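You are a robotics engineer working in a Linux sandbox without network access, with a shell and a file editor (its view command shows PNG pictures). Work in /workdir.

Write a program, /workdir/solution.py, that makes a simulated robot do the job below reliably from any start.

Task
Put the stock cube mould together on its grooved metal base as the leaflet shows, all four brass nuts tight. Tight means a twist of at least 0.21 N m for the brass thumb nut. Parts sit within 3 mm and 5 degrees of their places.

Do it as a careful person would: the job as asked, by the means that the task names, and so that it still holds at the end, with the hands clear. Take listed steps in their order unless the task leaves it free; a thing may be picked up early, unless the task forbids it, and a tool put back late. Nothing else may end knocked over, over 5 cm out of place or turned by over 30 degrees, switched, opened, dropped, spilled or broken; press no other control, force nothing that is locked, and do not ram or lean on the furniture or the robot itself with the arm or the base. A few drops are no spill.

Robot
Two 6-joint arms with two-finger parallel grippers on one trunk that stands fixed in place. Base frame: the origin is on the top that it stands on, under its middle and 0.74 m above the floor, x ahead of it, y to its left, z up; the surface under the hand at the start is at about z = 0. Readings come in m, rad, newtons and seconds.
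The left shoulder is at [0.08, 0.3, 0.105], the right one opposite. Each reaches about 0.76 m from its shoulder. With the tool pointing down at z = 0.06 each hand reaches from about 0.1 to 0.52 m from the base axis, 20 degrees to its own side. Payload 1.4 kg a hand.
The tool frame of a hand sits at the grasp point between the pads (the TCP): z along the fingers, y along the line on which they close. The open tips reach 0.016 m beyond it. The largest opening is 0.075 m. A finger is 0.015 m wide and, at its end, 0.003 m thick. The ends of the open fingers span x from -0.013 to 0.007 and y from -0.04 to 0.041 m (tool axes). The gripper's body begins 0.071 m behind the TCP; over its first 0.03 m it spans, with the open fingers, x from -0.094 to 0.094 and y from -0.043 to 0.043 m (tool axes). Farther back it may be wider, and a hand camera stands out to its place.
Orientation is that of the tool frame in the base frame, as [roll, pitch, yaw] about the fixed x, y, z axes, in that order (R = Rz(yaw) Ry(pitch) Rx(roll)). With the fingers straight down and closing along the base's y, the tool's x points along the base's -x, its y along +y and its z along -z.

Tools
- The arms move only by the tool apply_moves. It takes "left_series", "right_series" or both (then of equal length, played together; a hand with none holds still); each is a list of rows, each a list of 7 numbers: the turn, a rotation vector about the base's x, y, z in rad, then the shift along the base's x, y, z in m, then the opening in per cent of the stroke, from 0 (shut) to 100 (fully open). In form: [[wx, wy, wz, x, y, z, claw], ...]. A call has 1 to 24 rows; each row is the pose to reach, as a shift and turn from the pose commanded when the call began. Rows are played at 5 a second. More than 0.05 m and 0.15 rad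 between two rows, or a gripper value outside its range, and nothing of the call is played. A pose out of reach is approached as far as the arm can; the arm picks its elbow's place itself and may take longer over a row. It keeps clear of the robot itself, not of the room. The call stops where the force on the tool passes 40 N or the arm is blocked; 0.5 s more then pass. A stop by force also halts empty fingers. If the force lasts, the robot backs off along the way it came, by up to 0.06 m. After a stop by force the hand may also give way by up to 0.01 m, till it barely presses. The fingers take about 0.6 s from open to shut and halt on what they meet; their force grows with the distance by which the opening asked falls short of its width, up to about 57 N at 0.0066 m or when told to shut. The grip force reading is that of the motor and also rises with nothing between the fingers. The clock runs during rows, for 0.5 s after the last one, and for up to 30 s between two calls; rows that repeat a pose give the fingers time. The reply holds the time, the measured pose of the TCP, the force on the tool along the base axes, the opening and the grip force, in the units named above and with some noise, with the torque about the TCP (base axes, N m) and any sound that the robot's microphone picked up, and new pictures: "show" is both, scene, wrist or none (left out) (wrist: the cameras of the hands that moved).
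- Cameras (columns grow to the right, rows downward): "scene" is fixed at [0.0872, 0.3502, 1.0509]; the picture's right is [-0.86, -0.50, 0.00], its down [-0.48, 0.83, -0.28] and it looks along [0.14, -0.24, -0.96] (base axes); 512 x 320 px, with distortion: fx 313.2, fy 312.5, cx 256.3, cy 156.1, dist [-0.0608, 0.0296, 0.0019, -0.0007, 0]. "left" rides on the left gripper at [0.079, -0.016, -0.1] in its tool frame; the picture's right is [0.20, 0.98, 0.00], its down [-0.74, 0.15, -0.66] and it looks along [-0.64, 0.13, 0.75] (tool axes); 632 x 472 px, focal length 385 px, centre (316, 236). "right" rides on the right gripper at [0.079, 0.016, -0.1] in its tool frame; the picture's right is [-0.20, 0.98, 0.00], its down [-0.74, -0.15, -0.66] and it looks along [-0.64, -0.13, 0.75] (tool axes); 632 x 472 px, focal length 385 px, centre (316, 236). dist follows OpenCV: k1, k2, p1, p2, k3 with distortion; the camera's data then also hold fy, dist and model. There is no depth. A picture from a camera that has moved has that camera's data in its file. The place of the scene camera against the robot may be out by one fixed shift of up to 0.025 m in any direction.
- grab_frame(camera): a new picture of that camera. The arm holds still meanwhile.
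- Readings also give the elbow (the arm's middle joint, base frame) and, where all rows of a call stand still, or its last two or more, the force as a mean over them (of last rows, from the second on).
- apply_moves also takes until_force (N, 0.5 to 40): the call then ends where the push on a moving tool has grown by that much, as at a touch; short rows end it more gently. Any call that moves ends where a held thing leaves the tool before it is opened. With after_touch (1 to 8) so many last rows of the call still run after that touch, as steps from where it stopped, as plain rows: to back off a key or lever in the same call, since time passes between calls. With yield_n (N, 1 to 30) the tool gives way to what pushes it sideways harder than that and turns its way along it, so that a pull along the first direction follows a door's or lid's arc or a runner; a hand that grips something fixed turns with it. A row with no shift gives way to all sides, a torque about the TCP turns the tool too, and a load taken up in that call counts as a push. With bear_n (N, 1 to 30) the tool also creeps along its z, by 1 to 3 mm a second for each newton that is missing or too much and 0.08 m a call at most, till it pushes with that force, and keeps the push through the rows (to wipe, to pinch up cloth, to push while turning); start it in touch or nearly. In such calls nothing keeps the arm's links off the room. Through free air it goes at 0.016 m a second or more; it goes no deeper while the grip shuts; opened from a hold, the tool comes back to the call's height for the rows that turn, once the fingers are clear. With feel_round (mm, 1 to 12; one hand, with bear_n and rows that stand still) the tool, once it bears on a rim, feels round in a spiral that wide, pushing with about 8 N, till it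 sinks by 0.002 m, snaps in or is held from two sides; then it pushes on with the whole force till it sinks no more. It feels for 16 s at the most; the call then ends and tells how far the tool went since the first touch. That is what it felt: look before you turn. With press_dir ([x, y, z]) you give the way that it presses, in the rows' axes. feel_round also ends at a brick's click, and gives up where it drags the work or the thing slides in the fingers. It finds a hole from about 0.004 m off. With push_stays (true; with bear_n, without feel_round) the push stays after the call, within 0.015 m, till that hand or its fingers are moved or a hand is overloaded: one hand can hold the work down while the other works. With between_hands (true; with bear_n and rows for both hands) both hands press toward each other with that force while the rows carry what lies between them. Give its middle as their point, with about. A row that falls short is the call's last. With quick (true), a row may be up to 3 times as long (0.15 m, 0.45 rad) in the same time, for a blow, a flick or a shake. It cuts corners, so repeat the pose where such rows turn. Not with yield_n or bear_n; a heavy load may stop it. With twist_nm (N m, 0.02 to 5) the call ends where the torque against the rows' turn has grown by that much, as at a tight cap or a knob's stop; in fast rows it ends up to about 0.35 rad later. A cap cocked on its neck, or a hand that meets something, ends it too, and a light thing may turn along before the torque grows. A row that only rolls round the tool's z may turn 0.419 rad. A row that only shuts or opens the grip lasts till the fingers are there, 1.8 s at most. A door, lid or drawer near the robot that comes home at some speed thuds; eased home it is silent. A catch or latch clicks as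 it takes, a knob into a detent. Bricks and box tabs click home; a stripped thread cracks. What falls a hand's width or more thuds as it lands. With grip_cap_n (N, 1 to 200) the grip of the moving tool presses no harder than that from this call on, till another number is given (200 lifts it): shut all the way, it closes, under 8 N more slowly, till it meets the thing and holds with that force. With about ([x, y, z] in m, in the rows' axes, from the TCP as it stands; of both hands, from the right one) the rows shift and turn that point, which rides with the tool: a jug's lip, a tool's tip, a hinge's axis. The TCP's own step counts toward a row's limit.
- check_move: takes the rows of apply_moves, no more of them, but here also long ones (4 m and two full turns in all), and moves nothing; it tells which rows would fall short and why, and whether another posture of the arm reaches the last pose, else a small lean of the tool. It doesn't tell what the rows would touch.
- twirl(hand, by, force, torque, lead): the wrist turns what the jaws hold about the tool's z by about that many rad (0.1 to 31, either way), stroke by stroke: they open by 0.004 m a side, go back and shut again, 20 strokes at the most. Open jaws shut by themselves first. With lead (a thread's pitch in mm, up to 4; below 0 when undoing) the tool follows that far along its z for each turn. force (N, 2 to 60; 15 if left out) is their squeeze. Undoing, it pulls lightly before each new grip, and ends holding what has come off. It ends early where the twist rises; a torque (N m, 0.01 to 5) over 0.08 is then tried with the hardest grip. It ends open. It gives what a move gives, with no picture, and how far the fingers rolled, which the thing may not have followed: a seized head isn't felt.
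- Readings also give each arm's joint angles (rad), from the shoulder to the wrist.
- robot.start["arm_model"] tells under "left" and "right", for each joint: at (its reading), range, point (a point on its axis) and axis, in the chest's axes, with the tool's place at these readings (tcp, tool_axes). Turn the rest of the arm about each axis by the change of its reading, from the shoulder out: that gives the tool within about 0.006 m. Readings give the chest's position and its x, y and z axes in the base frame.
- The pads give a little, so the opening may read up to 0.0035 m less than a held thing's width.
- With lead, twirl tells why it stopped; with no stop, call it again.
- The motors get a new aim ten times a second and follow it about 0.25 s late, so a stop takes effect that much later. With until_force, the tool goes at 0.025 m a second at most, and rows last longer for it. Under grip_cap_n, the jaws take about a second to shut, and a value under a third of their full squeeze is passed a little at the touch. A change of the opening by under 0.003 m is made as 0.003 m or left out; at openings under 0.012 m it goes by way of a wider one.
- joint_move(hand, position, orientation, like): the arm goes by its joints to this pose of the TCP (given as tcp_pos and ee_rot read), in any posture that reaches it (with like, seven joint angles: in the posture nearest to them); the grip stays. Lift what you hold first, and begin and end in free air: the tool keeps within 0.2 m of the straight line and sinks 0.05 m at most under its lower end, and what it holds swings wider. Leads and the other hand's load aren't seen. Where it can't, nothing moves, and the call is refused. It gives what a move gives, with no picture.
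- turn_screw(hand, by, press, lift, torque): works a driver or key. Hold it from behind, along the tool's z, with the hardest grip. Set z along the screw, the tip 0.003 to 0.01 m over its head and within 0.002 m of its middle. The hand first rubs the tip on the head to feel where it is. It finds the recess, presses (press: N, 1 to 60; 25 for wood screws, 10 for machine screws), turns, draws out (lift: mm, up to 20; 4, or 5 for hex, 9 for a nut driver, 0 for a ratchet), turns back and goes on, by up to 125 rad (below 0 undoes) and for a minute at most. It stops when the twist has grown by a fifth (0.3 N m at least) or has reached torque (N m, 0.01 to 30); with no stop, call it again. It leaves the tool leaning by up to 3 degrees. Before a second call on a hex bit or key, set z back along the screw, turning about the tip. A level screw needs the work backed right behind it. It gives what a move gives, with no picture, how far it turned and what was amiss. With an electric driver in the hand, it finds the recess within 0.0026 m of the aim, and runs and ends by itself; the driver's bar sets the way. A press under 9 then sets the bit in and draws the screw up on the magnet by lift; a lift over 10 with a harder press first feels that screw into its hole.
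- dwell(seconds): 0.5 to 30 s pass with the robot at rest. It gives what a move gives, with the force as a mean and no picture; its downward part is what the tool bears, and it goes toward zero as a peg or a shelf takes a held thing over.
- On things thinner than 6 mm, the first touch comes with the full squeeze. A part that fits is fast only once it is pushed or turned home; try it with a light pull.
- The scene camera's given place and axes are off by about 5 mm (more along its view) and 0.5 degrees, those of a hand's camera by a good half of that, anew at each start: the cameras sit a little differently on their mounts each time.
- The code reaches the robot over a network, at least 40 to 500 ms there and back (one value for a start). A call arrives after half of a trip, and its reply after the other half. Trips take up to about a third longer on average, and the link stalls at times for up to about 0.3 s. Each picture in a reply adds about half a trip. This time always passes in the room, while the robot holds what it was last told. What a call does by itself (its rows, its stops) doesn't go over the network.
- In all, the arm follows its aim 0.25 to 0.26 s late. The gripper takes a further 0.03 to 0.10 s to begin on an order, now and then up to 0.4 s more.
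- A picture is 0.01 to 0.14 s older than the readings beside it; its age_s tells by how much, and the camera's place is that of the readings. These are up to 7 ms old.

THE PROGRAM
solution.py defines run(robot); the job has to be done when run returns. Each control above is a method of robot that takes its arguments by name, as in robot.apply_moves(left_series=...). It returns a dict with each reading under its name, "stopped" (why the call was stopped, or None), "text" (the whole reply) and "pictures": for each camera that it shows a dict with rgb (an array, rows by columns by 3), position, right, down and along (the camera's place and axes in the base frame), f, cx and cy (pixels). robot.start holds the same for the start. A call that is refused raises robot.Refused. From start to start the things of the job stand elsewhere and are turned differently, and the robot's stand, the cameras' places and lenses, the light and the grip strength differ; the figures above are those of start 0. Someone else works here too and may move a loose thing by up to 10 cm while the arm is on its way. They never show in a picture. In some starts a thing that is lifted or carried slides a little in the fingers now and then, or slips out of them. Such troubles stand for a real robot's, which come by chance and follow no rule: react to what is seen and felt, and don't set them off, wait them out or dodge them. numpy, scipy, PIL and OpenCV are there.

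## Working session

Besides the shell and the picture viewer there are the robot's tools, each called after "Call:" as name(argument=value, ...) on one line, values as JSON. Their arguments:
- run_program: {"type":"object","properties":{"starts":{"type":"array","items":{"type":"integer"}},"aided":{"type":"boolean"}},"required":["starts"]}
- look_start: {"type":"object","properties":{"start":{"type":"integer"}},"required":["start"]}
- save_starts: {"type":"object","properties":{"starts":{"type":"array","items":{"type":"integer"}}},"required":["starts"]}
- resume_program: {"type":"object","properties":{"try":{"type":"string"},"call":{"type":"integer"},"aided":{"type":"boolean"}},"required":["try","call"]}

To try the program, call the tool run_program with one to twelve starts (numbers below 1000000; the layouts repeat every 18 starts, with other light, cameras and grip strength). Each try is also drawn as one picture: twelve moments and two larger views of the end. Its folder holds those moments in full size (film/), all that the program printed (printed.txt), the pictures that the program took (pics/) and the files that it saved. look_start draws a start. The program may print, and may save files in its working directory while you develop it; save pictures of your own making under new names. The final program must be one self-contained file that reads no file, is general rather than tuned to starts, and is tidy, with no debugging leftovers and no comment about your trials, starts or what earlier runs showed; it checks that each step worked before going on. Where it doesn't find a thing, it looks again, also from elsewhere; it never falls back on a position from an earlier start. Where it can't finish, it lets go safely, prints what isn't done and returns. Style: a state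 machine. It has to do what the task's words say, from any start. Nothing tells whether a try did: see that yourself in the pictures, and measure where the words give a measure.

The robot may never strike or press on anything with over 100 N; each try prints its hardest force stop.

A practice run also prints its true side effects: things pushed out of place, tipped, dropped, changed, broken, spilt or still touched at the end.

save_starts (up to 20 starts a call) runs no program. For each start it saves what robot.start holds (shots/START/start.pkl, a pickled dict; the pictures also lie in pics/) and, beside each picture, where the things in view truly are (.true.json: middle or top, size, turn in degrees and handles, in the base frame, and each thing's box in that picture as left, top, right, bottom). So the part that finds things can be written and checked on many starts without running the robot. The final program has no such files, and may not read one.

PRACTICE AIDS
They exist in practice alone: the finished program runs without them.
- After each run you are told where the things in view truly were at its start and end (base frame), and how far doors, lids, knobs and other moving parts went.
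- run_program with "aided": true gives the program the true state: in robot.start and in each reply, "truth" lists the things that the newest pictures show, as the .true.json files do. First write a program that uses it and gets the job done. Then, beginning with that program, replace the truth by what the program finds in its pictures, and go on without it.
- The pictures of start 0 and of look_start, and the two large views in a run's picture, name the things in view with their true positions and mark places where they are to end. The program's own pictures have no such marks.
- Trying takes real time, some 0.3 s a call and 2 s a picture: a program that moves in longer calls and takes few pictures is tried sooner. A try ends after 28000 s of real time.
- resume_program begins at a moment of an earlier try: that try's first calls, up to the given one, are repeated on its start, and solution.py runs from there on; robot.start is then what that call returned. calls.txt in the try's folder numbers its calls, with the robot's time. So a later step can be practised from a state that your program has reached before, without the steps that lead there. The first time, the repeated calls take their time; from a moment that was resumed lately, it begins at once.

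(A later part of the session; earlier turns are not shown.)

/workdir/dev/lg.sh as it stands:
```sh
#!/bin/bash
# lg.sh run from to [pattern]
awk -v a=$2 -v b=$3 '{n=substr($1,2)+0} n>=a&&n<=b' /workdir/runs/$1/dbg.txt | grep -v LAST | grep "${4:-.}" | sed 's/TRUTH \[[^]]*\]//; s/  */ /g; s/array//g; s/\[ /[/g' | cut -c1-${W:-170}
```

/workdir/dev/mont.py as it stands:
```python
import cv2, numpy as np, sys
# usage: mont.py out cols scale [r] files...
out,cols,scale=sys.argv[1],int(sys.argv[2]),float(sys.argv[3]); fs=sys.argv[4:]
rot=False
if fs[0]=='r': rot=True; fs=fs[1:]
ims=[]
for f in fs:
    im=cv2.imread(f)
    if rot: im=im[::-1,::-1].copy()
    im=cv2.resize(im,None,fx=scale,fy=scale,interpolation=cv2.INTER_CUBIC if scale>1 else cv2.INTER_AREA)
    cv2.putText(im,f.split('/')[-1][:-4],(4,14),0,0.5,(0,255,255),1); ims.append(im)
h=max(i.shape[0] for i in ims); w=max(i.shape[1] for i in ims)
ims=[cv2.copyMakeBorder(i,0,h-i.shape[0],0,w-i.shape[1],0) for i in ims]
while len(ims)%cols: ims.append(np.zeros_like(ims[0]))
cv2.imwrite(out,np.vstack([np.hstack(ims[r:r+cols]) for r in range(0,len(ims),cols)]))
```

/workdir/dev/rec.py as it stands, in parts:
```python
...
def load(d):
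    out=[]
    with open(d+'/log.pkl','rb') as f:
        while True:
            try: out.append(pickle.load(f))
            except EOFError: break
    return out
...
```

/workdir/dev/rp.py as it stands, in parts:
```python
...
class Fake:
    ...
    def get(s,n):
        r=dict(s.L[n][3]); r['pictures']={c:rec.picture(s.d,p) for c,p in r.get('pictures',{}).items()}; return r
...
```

```bash
cd /workdir; for s in 13 22 16; do echo $s; grep TWIST runs/022_start$s/dbg.txt | awk '{k=$3" r"$4; if(k!=p){printf "\n%s:",k; p=k} printf " %d",$5/10}'; echo; done | cut -c1-200; for s in 26 13 22 16; do grep -c "obs" runs/022_start$s/dbg.txt;  grep -c "FAIL" runs/022_start$s/dbg.txt; grep INSPECT runs/022_start$s/dbg.txt | grep "lid\|bar" | sed 's/TRUTH \[[^]]*\]//; s/  */ /g' | cut -c1-130; grep "STATE clear" runs/022_start$s/dbg.txt; done; grep -n SETBACK runs/022_start16/dbg.txt
```

```text
13

8 r1: 6 2 4 -5 8 7 0 5 5 5 5 8 51
6 r1: 4 5 6 0 6 9 5 6 0 0 6 2 4 0 0 4 9 36 21 35 26 46
7 r1: 13 19 29 32 37 40 42
9 r1: 7 10 6 15 39 42
8 r2: 45
6 r2: 55
7 r2: 22 21 41 34 36 22 59
9 r2: 26 37 57
22

7 r1: 4 4 2 8 4 -1 0 7 3 2 7 1 4 5 15 28 45
6 r1: 4 27 18 29 32 38 45
8 r1: 9 5 2 0 9 4 9 20 22 25 48
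9 r1: 8 7 7 9 8 6 5 14 17 21 17 39 27 38 52
7 r2: 28 45
6 r2: 7 20 32 43
8 r2: 37 32 55
9 r2: 17 50
16

8 r1: 4 8 2 2 0 5 6 1 7 1 8 8 26 40 22 49
9 r1: 17 40 47
7 r1: 9 7 5 1 -7 2 1 5 0 9 7 2 8 11 9 13 3 15 40 39 12 38 35 32 36 30 39 20 42
6 r1: -1 0 5 3 8 6 19 13 49
8 r2: 49
9 r2: 43
7 r2: 21 62
6 r2: 16 48
275
6
[410] INSPECT lid#1 [ 0.3 -0.6 0.7 10.7 2.8 2.3] inbase [ 1.1 0.9 59. ] yaw -87.0 tilt 0 [0.041, 0.076]
[443] INSPECT bar#5 [-0.3 -0.5 1. -2.5 7.3 -0.1] inbase [61.1 -0.2 60. ] yaw -177.0 tilt 0 [0.054, 0.066]
[482] INSPECT bar#4 [-0.5 0.1 0.8 7.4 11.8 -3.1] inbase [-60.1 0.1 60. ] yaw 2.0 tilt 0 [0.054, 0.066]
[742] STATE clear 1922s
326
3
[361] INSPECT lid#1 [ 0.2 -0.8 0.9 17.1 -0.8 -1.9] inbase [-1.1 0.9 59. ] yaw -4.0 tilt 0 [0.041, 0.076]
[395] INSPECT bar#5 [-0.2 -0.5 1. -0.8 1.8 -0.2] inbase [-59.2 0.9 60. ] yaw -94.0 tilt 0 [0.054, 0.066]
[436] INSPECT bar#4 [-0.1 -0.2 0.6 -1. -0. 1.9] inbase [60.1 1.2 60. ] yaw -93.0 tilt 0 [0.054, 0.066]
[1028] STATE clear 3242s
354
4
[416] INSPECT lid#1 [-0.5 0.6 -0.8 -0.6 3.6 4.1] inbase [ 1.2 -1.9 59. ] yaw 85.0 tilt 0 [0.041, 0.076]
[445] INSPECT bar#5 [-0.1 -0.4 0.4 -1.2 -3.1 -0. ] inbase [60.3 0.3 60. ] yaw -6.0 tilt 0 [0.054, 0.066]
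[470] INSPECT bar#4 [-0.3 0.4 0.9 -9.5 10.3 -6.6] inbase [-60.1 -2.3 60. ] yaw -6.0 tilt 0 [0.054, 0.066]
[1097] STATE clear 3876s
354
1
[461] INSPECT lid#1 [-0.2 0.8 -0.4 -2.5 0.5 3.7] inbase [ 1.1 -2. 59. ] yaw 88.0 tilt 0 [0.041, 0.076]
[487] INSPECT bar#4 [-0.2 -0.5 0.6 -1. 4.3 -2.1] inbase [61.1 -0.9 60. ] yaw -2.0 tilt 0 [0.054, 0.066]
[521] INSPECT bar#5 [-0.2 -0.1 0.7 -4.6 7.4 -1.7] inbase [-59. -0.1 60. ] yaw -2.0 tilt 0 [0.054, 0.066]
[1155] STATE clear 4271s
340:[209] SETBACK the cross slat doesn't go home
348:[213] SETBACK the cross slat isn't home
369:[233] SETBACK the fingers didn't close on the cross slat as they should
```

```bash
cd /workdir; python3 - <<'E'
import sys; sys.path.insert(0,'/workdir/dev')
from rp import *
import re
for s in (13,16):
    d=f'/workdir/runs/022_start{s}'; L=rec.load(d); prev=None
    for l in open(d+'/dbg.txt'):
        if 'TWIST' in l:
            w=l.split(); n=int(w[0][1:-1]); r=L[n][3]; side='left' if 'left_series' in L[n][2] else 'right'
            def yaw(k,st):
                for m in range(k,k+st*12,st):
                    if m<len(L) and L[m][3].get('pictures'):
                        t=[t for t in L[m][3].get('truth',[]) if 'nut' in t['name'] and np.linalg.norm(np.array(t['centre'])-r[side+'_tcp_pos'])<.04]
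                        if t: return t[0]['yaw']
            if (w[2],w[3])!=prev: print('\n',s,w[2],w[3],end=':'); prev=(w[2],w[3]); py=None
            y=(yaw(n,-1),yaw(n,1))
            if y!=py: print(y,end=''); py=y
    print({k:v for e in L for k,v in e[3].items() if 'sound' in k or 'heard' in k})
E
W=150 dev/lg.sh 022_start16 140 214 | grep -v "settle\|POOR\|obs" | awk 'NR<16 || NR%3==0' | cut -c1-150
```

```text
 13 8 1:(132.0, -46.0)(-46.0, 137.0)(137.0, 46.0)
 13 6 1:(None, None)
 13 7 1:(None, None)
 13 9 1:(-68.0, 119.0)(119.0, 112.0)
 13 8 2:(46.0, 46.0)
 13 6 2:(None, None)
 13 7 2:(None, None)
 13 9 2:(112.0, None){}

 16 8 1:(None, None)
 16 9 1:(67.0, 9.0)
 16 7 1:(None, None)
 16 6 1:(-78.0, 106.0)(106.0, 31.0)
 16 8 2:(None, None)
 16 9 2:(10.0, 9.0)
 16 7 2:(None, None)
 16 6 2:(31.0, None){}
[140] go [-1.2 0.8 -1.5 1.8 12.2 -0.5] F [-0.6 -0.3 -0.6]
[147] open 0 -> 0.004 50.3 F [3. -1.2 -0.1] T [10. 60. -30.]
[147] STATE carry 388s
[148] go [1. 0.4 -3.5 1.1 5.7 0.3] F [-6.9 2. -2.2]
[149] rel [-112. 215.6 43.9 3.2 -12.8 1535.7] inbase [-253.1 55.2 65. ] yaw -17.0 tilt 1 [0.051, 0.08]
[150] travel left [2.2 -1.7 0.7 -2.4 -0.3 -5.2]
[151] rel [-0.4 -1.3 45.4 0.1 12.7 4.8] inbase [-196.8 -182. 67. ] yaw -105.0 tilt 1 [0.053, 0.082]
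[151] STATE fit 403s
[152] go [0.7 -0.5 -0.5 -1.2 0.3 10.3] F [1. -1.7 0. ]
[153] rel [3.3 0. 15.2 0.9 -58.8 -12.6] inbase [-193.8 -180.9 38. ] yaw -106.0 tilt 4 [0.019, 0.056]
[155] rel [2.6 -0.3 15.5 5.7 -65.1 4.7] inbase [-193.8 -180.9 38. ] yaw -105.0 tilt 5 [0.019, 0.057]
[156] trace [0.5 -3.3 1.2 -13.6 -5.4 -5.1] F [0.7 1.1 0.5] T [-20. 90. -80.] inbase [-198.8 -181. 21. ] yaw -105.0 tilt 0 [0.007, 0.035] 
[157] rel [-3.2 0.2 -1.2 -12.4 0.5 0.5] inbase [-198.8 -181. 21. ] yaw -105.0 tilt 0 [0.007, 0.035]
[157] STATE release 425s
[159] open 0.016 -> 0.0159 0.0 F [-1.1 0.5 0.2] T [30. -20. 0.]
[161] INSPECT cross slat#17 [-1.6 0.2 -0.3 1.4 -9. -0. ] inbase [-198.8 -181. 21. ] yaw -105.0 tilt 0 [0.007, 0.035]
[161] STATE pick 433s
[166] recount 249:0.77 238:0.31 248:0.42 -> 0.77
[174] open 0 -> 0.004 50.2 F [0.5 1.1 -0.3] T [30. -50. -30.]
[176] rel [-180.6 269.6 27.1 -20.1 35.7 1338.7] inbase [-196.8 -182. 61. ] yaw -105.0 tilt 1 [0.046, 0.075]
[178] STATE fit 479s
[181] go [0.5 -0. 1. 0.1 -2.2 -0. ] F [1.8 1.2 0.5]
[184] rel [-0.4 -0.6 16. 2.7 -2.6 -1.3] inbase [76.1 -0.3 49. ] yaw 178.0 tilt 2 [0.033, 0.065]
[187] rel [-0.7 0.2 10.3 2.7 -1.9 -0.9] inbase [75.1 -0.4 44. ] yaw 178.0 tilt 2 [0.028, 0.06]
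[190] rel [0.1 0.1 10.2 5.4 -19.2 1.9] inbase [76.1 -0.3 44. ] yaw 178.0 tilt 2 [0.028, 0.06]
[193] rel [0.9 0.5 9.7 10.7 -8.5 2.7] inbase [75.1 -0.4 44. ] yaw 178.0 tilt 1 [0.029, 0.059]
[196] rel [0.4 0.3 9.5 6.6 -9.6 2.3] inbase [75.1 -1.4 44. ] yaw 178.0 tilt 1 [0.029, 0.059]
[199] rel [0.6 0.3 9.1 7. -8.9 2.8] inbase [75.1 -1.4 44. ] yaw 178.0 tilt 1 [0.029, 0.059]
[202] rel [1.4 0.2 8.9 5.3 -14. -1.2] inbase [75.1 -0.4 44. ] yaw 178.0 tilt 1 [0.028, 0.059]
[205] rel [1.8 0.7 8.4 10.3 -12.7 0.9] inbase [75.1 -0.4 44. ] yaw 178.0 tilt 1 [0.028, 0.059]
[208] rel [1.4 0.7 8.3 8.3 -12.5 1.6] inbase [75.1 -0.4 44. ] yaw 178.0 tilt 1 [0.028, 0.059]
[209] STATE recover 620s
[212] go [1.1 -0.2 2. 0.7 -0.3 -0.1] F [-1.2 -0.6 -1.7]
[213] STATE recover 630s
[214] PLAN (3.74, 'left', 'cross slat#17', 'tilt', -0.4, ([28., 0., 19.]), 'seat', ([-75., 0., 20.])) 0.3s
```

```bash
cd /workdir; W=150 dev/lg.sh 022_start16 161 262 | grep  "PLAN\|POOR\|obs\|SETB\|INSP\|open" | awk '{n=substr($1,2)+0} n==161||n>183' | cut -c1-140; ls runs/022_start16/ov | awk '$1>"0183" && $1<"0240"' | tr '\n' ' '; python3 dev/mont.py dev/a.png 2 0.75 runs/022_start16/ov/{0187,0208,0213,0231}.jpg
```

```text
[161] obs l OK l239:0.82 c80:0.88 0.9s F [-1.2 -0.4 -1.5] op 15.9
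[161] INSPECT cross slat#17 [-1.6 0.2 -0.3 1.4 -9. -0. ] inbase [-198.8 -181. 21. ] yaw -105.0 tilt 0 [0.007, 0.035]
[161] PLAN (0.94, 'right', 'cross slat#17', 'tilt', 0.1, ([-2., 0., 19.]), 'seat', ([-75., 0., 20.])) 1.5s
[184] obs r OK b603:0.84 c82:0.71 | b604:0.84 c82:0.75 1.8s F [-0.2 -0.4 0.7] op 4.0
[187] obs r OK b592:0.84 c72:0.70 | b593:0.84 c73:0.75 2.2s F [2. 1.2 6.8] op 4.0
[190] obs r OK b594:0.81 c73:0.72 | b598:0.82 c73:0.81 1.6s F [-1.4 0.3 3.5] op 4.0
[193] obs r OK b597:0.83 c71:0.83 2.1s F [0.1 -1. 4.7] op 4.0
[196] obs r OK b596:0.84 c70:0.85 1.2s F [0.3 -0.5 3.8] op 4.0
[197] obs r OK b598:0.84 c69:0.87 0.5s F [0. -0.5 4.1] op 4.0
[199] obs r OK b598:0.83 c69:0.86 1.1s F [1.6 0.1 4.3] op 4.0
[202] obs r OK b594:0.85 c70:0.87 1.1s F [0.3 -0.1 4.1] op 4.0
[205] obs r OK b591:0.82 c66:0.86 2.1s F [0.6 0.1 5.7] op 4.0
[208] obs r OK b592:0.83 c65:0.86 1.5s F [1.4 1. 4.8] op 4.0
[209] obs r OK b592:0.83 c66:0.88 0.2s F [2.1 0.1 4.9] op 4.0
[209] SETBACK the cross slat doesn't go home
[211] open 0.016 -> 0.0159 0.1 F [1.4 0.8 0.6] T [-10. 50. 20.]
[213] obs r OK b885:0.84 c138:0.73 | b877:0.83 c134:0.66 2.7s F [-0.5 -0.1 -1.8] op 15.9
[213] SETBACK the cross slat isn't home
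[214] PLAN (3.74, 'left', 'cross slat#17', 'tilt', -0.4, ([28., 0., 19.]), 'seat', ([-75., 0., 20.])) 0.3s
[218] obs l OK b729:0.80 c79:0.82 | b729:0.79 c79:0.82 2.7s F [-0.8 -1. -0.1] op 15.9
[220] obs l OK b618:0.76 c106:0.70 | b618:0.76 c106:0.70 4.0s F [2.2 -4.6 0.9] op 15.9
[222] obs l OK b625:0.75 c99:0.71 | b625:0.75 c99:0.71 1.8s F [1.3 -3.3 0.6] op 15.9
[224] obs l OK b571:0.76 c82:0.66 | b575:0.76 c84:0.66 | b575:0.75 c84:0.63 | b576:0.76 c84:0.65 2.5s F [1.2 -3.6 1.9] op 15.9
[228] obs l OK b568:0.76 c78:0.71 | b578:0.77 c81:0.70 2.1s F [1.3 -0.5 12. ] op 16.1
[232] open 0 -> 0.0 37.1 F [-1.5 4.4 19.8] T [220. 1060. -150.]
[233] open 0.016 -> 0.0159 0.2 F [0. 0.6 21.7] T [540. 1150. 10.]
[233] SETBACK the fingers didn't close on the cross slat as they should
[237] PLAN (4.91, 'right', 'cross slat#17', 'tilt', 0.0, ([28., 0., 19.]), 'seat', ([-75., 0., 20.])) 4.0s
[241] obs r OK b647:0.83 c96:0.75 | b647:0.83 c96:0.76 2.5s F [3.4 1.2 0.8] op 15.9
[243] obs r OK b559:0.84 c95:0.72 | b558:0.85 c94:0.73 2.7s F [-0.2 0.2 0. ] op 15.9
[245] obs r OK b549:0.83 c103:0.62 | b549:0.83 c103:0.62 | b549:0.83 c103:0.62 | b549:0.83 c103:0.61 3.3s F [-0.3 -0.5 0.8] op 15.9
[246] open 0 -> 0.0039 49.8 F [0.3 0.8 3.7] T [20. -10. -20.]
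[248] obs r OK b441:0.87 c53:0.68 | b441:0.88 c54:0.67 | b445:0.87 c55:0.76 2.0s F [2.3 0.9 1.6] op 3.9
[251] obs r OK b444:0.86 c55:0.81 0.9s F [2.5 1.5 2.4] op 3.9
[252] obs r OK b444:0.87 c55:0.87 0.2s F [2. 1.6 3.5] op 3.9
[254] open 0.016 -> 0.0158 0.1 F [2.6 0.6 0.4] T [20. 60. 0.]
[256] obs r OK b576:0.86 c92:0.86 0.8s F [-3.8 -0.6 -0.2] op 15.8
[256] INSPECT cross slat#17 [0.3 -0.2 0.1 5. 1.1 1.3] inbase [76.1 -0.3 34. ] yaw 178.0 tilt 0 [0.02, 0.048]
[256] PLAN (2.58, 'left', 'cross slat#16', 'tilt', 0.5, ([-32., 0., 19.]), 'seat', ([-45., 0., 20.])) 0.4s
[259] obs l OK c696:0.88 c116:0.81 0.6s F [-0.1 1. 0.9] op 15.9
[261] obs l OK c648:0.89 c83:0.84 0.6s F [-0.1 0.6 0.6] op 15.9
0184.jpg 0187.jpg 0190.jpg 0193.jpg 0196.jpg 0197.jpg 0199.jpg 0202.jpg 0205.jpg 0208.jpg 0209.jpg 0213.jpg 0218.jpg 0220.jpg 0222.jpg 0224.jpg 0228.jpg [ WARN:0@0.040] global loadsave.cpp:275 findDecoder imread_('runs/022_start16/ov/0231.jpg'): can't open/read file: check file path/integrity
Traceback (most recent call last):
  File "/workdir/dev/mont.py", line 10, in <module>
    im=cv2.resize(im,None,fx=scale,fy=scale,interpolation=cv2.INTER_CUBIC if scale>1 else cv2.INTER_AREA)
cv2.error: OpenCV(4.12.0) /io/opencv/modules/imgproc/src/resize.cpp:4208: error: (-215:Assertion failed) !ssize.empty() in function 'resize'
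```

View /workdir/dev/a.png

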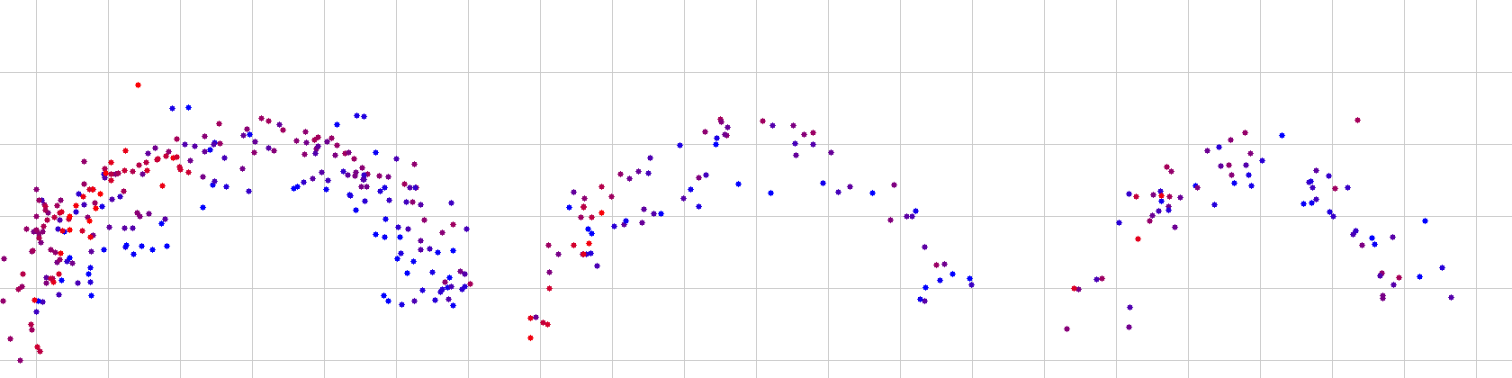

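```bash
cd /workdir; python3 dev/mont.py dev/a.png 2 0.75 runs/022_start16/ov/{0187,0208,0213,0228}.jpg; python3 - <<'E'
import sys; sys.path.insert(0,'/workdir/dev')
import rec
L=rec.load('/workdir/runs/022_start16')
for n in (178,184,187,199,209,213,228,241,248,251,256):
    print(n,[(t['name'][0],t['tilt'],t['foot_top_z']) for t in L[n][3]['truth'] if 'slat' in t['name'] and t['centre'][1]<0.03 and 'holder' not in t['name']])
E
```

```text
178 [('l', 0, [0.012, 0.048]), ('l', 0, [0.012, 0.048]), ('l', 0, [0.012, 0.048]), ('l', 0, [0.012, 0.048]), ('c', 2, [0.083, 0.114])]
184 [('l', 2, [0.012, 0.048]), ('l', 0, [0.012, 0.048]), ('l', 0, [0.012, 0.048]), ('l', 0, [0.012, 0.048]), ('c', 2, [0.033, 0.065])]
187 [('l', 0, [0.012, 0.048]), ('l', 1, [0.012, 0.048]), ('l', 1, [0.012, 0.048]), ('l', 0, [0.012, 0.048]), ('c', 2, [0.028, 0.06])]
199 [('l', 0, [0.012, 0.048]), ('l', 0, [0.012, 0.048]), ('l', 0, [0.012, 0.048]), ('l', 0, [0.012, 0.048]), ('c', 1, [0.029, 0.059])]
209 [('l', 0, [0.012, 0.048]), ('l', 0, [0.012, 0.048]), ('l', 0, [0.012, 0.048]), ('l', 0, [0.012, 0.048]), ('c', 1, [0.028, 0.059])]
213 [('l', 0, [0.012, 0.048]), ('l', 0, [0.012, 0.048]), ('l', 0, [0.012, 0.048]), ('l', 0, [0.012, 0.048]), ('c', 0, [0.02, 0.048])]
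228 [('l', 0, [0.012, 0.048]), ('l', 0, [0.012, 0.048]), ('l', 0, [0.012, 0.048]), ('l', 0, [0.012, 0.048]), ('c', 0, [0.02, 0.048])]
241 [('l', 0, [0.012, 0.048]), ('l', 0, [0.012, 0.048]), ('l', 0, [0.012, 0.048]), ('l', 0, [0.012, 0.048]), ('c', 0, [0.02, 0.048])]
248 [('l', 0, [0.012, 0.048]), ('l', 0, [0.012, 0.048]), ('l', 0, [0.012, 0.048]), ('l', 0, [0.012, 0.048]), ('c', 0, [0.02, 0.048])]
251 [('l', 1, [0.012, 0.048]), ('l', 1, [0.012, 0.048]), ('l', 1, [0.012, 0.048]), ('l', 1, [0.012, 0.048]), ('c', 0, [0.02, 0.049])]
256 [('l', 0, [0.012, 0.048]), ('l', 0, [0.012, 0.048]), ('l', 0, [0.012, 0.048]), ('l', 0, [0.012, 0.048]), ('c', 0, [0.02, 0.048])]
```

View /workdir/dev/a.png

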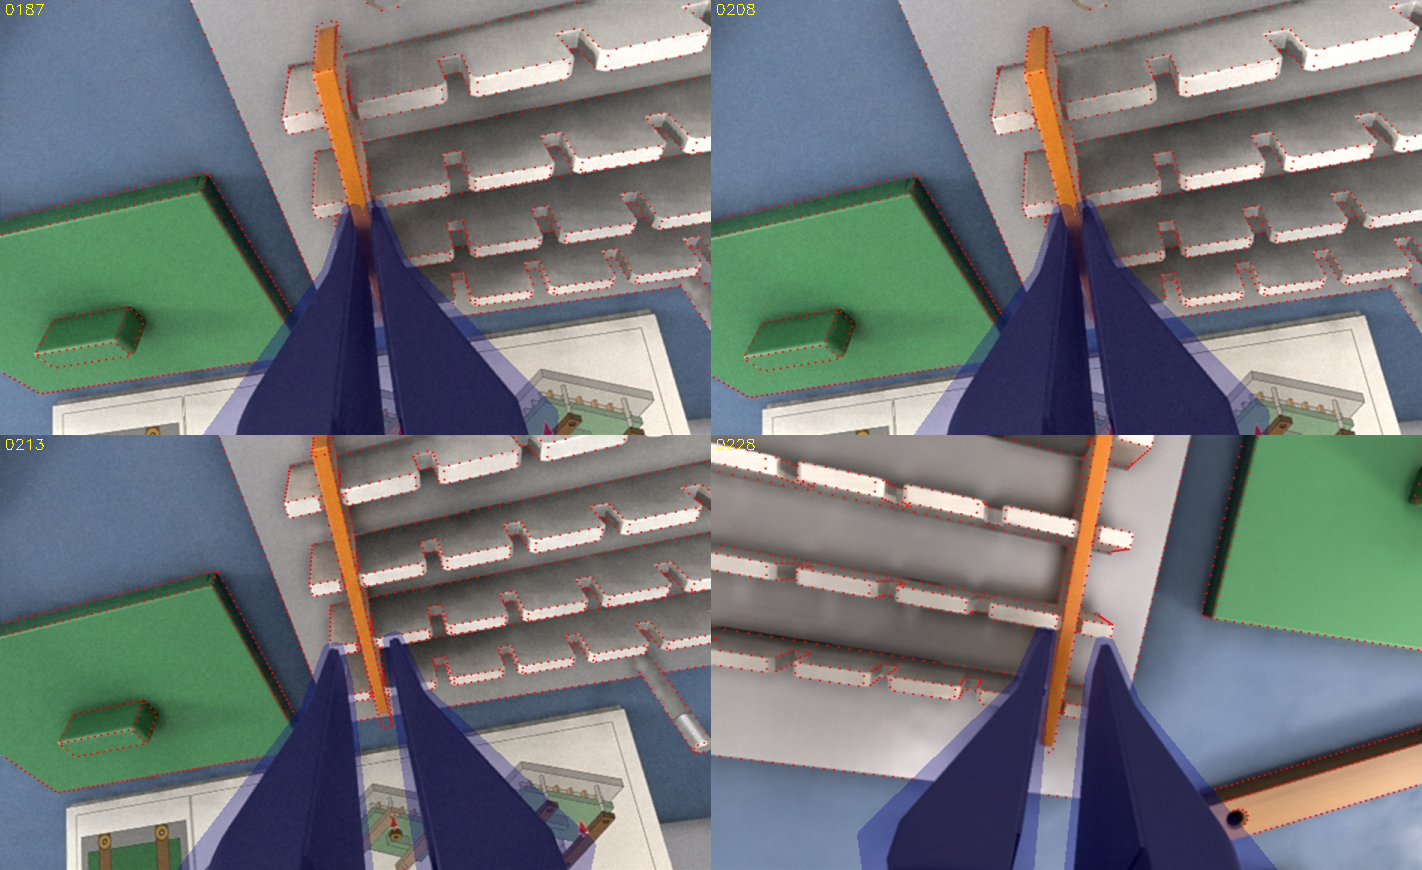

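```bash
cd /workdir; cat > dev/drops.py <<'E'
import sys; sys.path.insert(0,'/workdir/dev')
import rec,glob,numpy as np
for d in sorted(glob.glob('/workdir/runs/'+sys.argv[1])):
    try: L=rec.load(d)
    except FileNotFoundError: continue
    for n,name,kw,r,dt in L:
        if 'left the tool' in str(r.get('stopped')):
            s='left' if 'left_series' in kw else 'right'; p=np.array(r[s+'_tcp_pos'])
            print(d[-11:],n,r['clock'],r['stopped'][:20],len(kw[s+'_series']),p,r[s+'_opening'],[k for k in r if k not in L[0][3]])
            for m in range(n,min(n+12,len(L))):
                t=[t for t in L[m][3].get('truth',[]) if L[m][3].get('pictures') and np.linalg.norm(t['centre'][:2]-p[:2])<.03]
                if t: print('   ',m,[(u['name'],u['centre'],u['tilt']) for u in t]); break
E
python3 dev/drops.py '02*'; python3 - <<'E'
import sys; sys.path.insert(0,'/workdir/dev')
import rec
print(rec.load('/workdir/runs/022_start16')[184][3]['truth'][-1])
E
```

```text
020_start11 405 652.7 stopped in row 6 (le 19 [ 0.2914 -0.1306  0.143 ] 0.0 ["left joints allow a turn about the tool's z of", 'stopped in row 6 (left hand)']
022_start22 479 903.3 stopped in row 4 (ri 4 [ 0.2595 -0.5155  0.0581] 0.0 ["right joints allow a turn about the tool's z of", 'stopped in row 4 (right hand)']
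{'name': 'brass thumb nut', 'centre': [0.246, -0.135, 0.008], 'size': [0.028, 0.028, 0.016], 'yaw': -166.0, 'tilt': 0, 'foot_top_z': [0.0, 0.016]}
```

```bash
cd /workdir; python3 - <<'E'
import sys; sys.path.insert(0,'/workdir/dev')
import rec,numpy as np
for run,n,k in (('020_start11',405,'slat'),('022_start22',479,'nut')):
    L=rec.load('/workdir/runs/'+run); print(L[n][3]['text'][:330].replace('\n',' | ')); seen=set()
    for e in L[n:n+25]:
        for t in e[3].get('truth',[]):
            u=(t['name'],tuple(t['centre']),t['tilt'],tuple(t['foot_top_z']))
            if (t['tilt']>3 or k=='nut' and k in t['name']) and u not in seen and e[3].get('pictures'): seen.add(u); print(e[0],u)
E
W=130 dev/lg.sh 022_start22 470 530 "STATE\|PLAN\|confirm\|DROP"; W=130 dev/lg.sh 020_start11 385 420 "STATE\|PLAN\|confirm\|DROP"
```

```text
clock: 652.7 | left_tcp_pos: [0.2914, -0.1306, 0.143] | left_ee_rot: [3.117, 0.416, 1.953] | left_force: [-0.7, 0.4, 0.2] | left_ft_torque: [0.0, -0.04, -0.05] | left_opening: 0.0 | left_grasp_force: 40.1 | left_joint angles: [1.08, 0.703, 0.0, 0.808, 1.213, 1.552, -0.099] | left_elbow: [0.1499, 0.132, 0.3059] | right_tcp_pos: [0.1067, -0.5135, 0
409 ('clamp bar', (0.255, -0.163, 0.006), 180, (0.0, 0.012))
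clock: 903.3 | left_tcp_pos: [0.1121, 0.5094, 0.2116] | left_ee_rot: [-3.136, 0.183, -1.817] | left_force: [0.9, 1.3, 1.1] | left_ft_torque: [0.02, 0.04, 0.05] | left_opening: 0.016 | left_grasp_force: 0.0 | left_joint angles: [-1.33, -0.154, 0.0, 1.6, 1.513, 1.564, -0.005] | left_elbow: [0.055, 0.2799, 0.366] | right_tcp_pos: [0.2595, -0.5155, 0
485 ('brass thumb nut', (0.168, -0.183, 0.008), 0, (0.0, 0.016))
485 ('brass thumb nut', (0.097, -0.433, 0.008), 0, (0.0, 0.016))
[470] STATE progress 1411s
[470] STATE choose 1411s
[470] PLAN (0.18, 'right', 'nut#8', 'tilt', 0.0, ([0., 0., 5.]), 'seat', ([-60., 80., 73.])) 1.1s
[470] STATE pick 1412s
[478] STATE carry 1426s
[479] STATE recover 1427s
[483] DROPPED nut#8 [256.1 -511.1 40. ]
[489] STATE choose 1440s
[489] PLAN (0.18, 'right', 'nut#6', 'tilt', 0.0, ([0., 0., 5.]), 'seat', ([-60., 80., 73.])) 1.0s
[489] STATE pick 1441s
[496] STATE carry 1453s
[500] STATE fit 1464s
[513] STATE release 1516s
[516] STATE inspect 1524s
[517] STATE progress 1526s
[517] STATE choose 1526s
[517] PLAN (0.26, 'right', 'nut#7', 'tilt', 0.0, ([0., 0., 5.]), 'seat', ([60., 80., 73.])) 0.9s
[517] STATE pick 1527s
[522] STATE recover 1535s
[523] STATE choose 1536s
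[526] PLAN (0.43, 'right', 'nut#9', 'tilt', 0.0, ([0., 0., 5.]), 'seat', ([60., 80., 73.])) 1.6s
[526] STATE pick 1537s
[386] STATE choose 1503s
[386] PLAN (0.85, 'left', 'bar#4', 'tilt', 0.3, ([-4.7, 0. , 19.3]), 'seat', ([60., 0., 54.])) 0.4s
[386] STATE pick 1503s
[404] STATE place 1530s
[405] STATE recover 1532s
[407] STATE choose 1534s
[407] PLAN (0.97, 'left', 'bar#5', 'tilt', 0.4, ([-6.2, 0. , 18.7]), 'seat', ([60., 0., 54.])) 0.3s
[407] STATE pick 1534s
[420] STATE place 1555s
```

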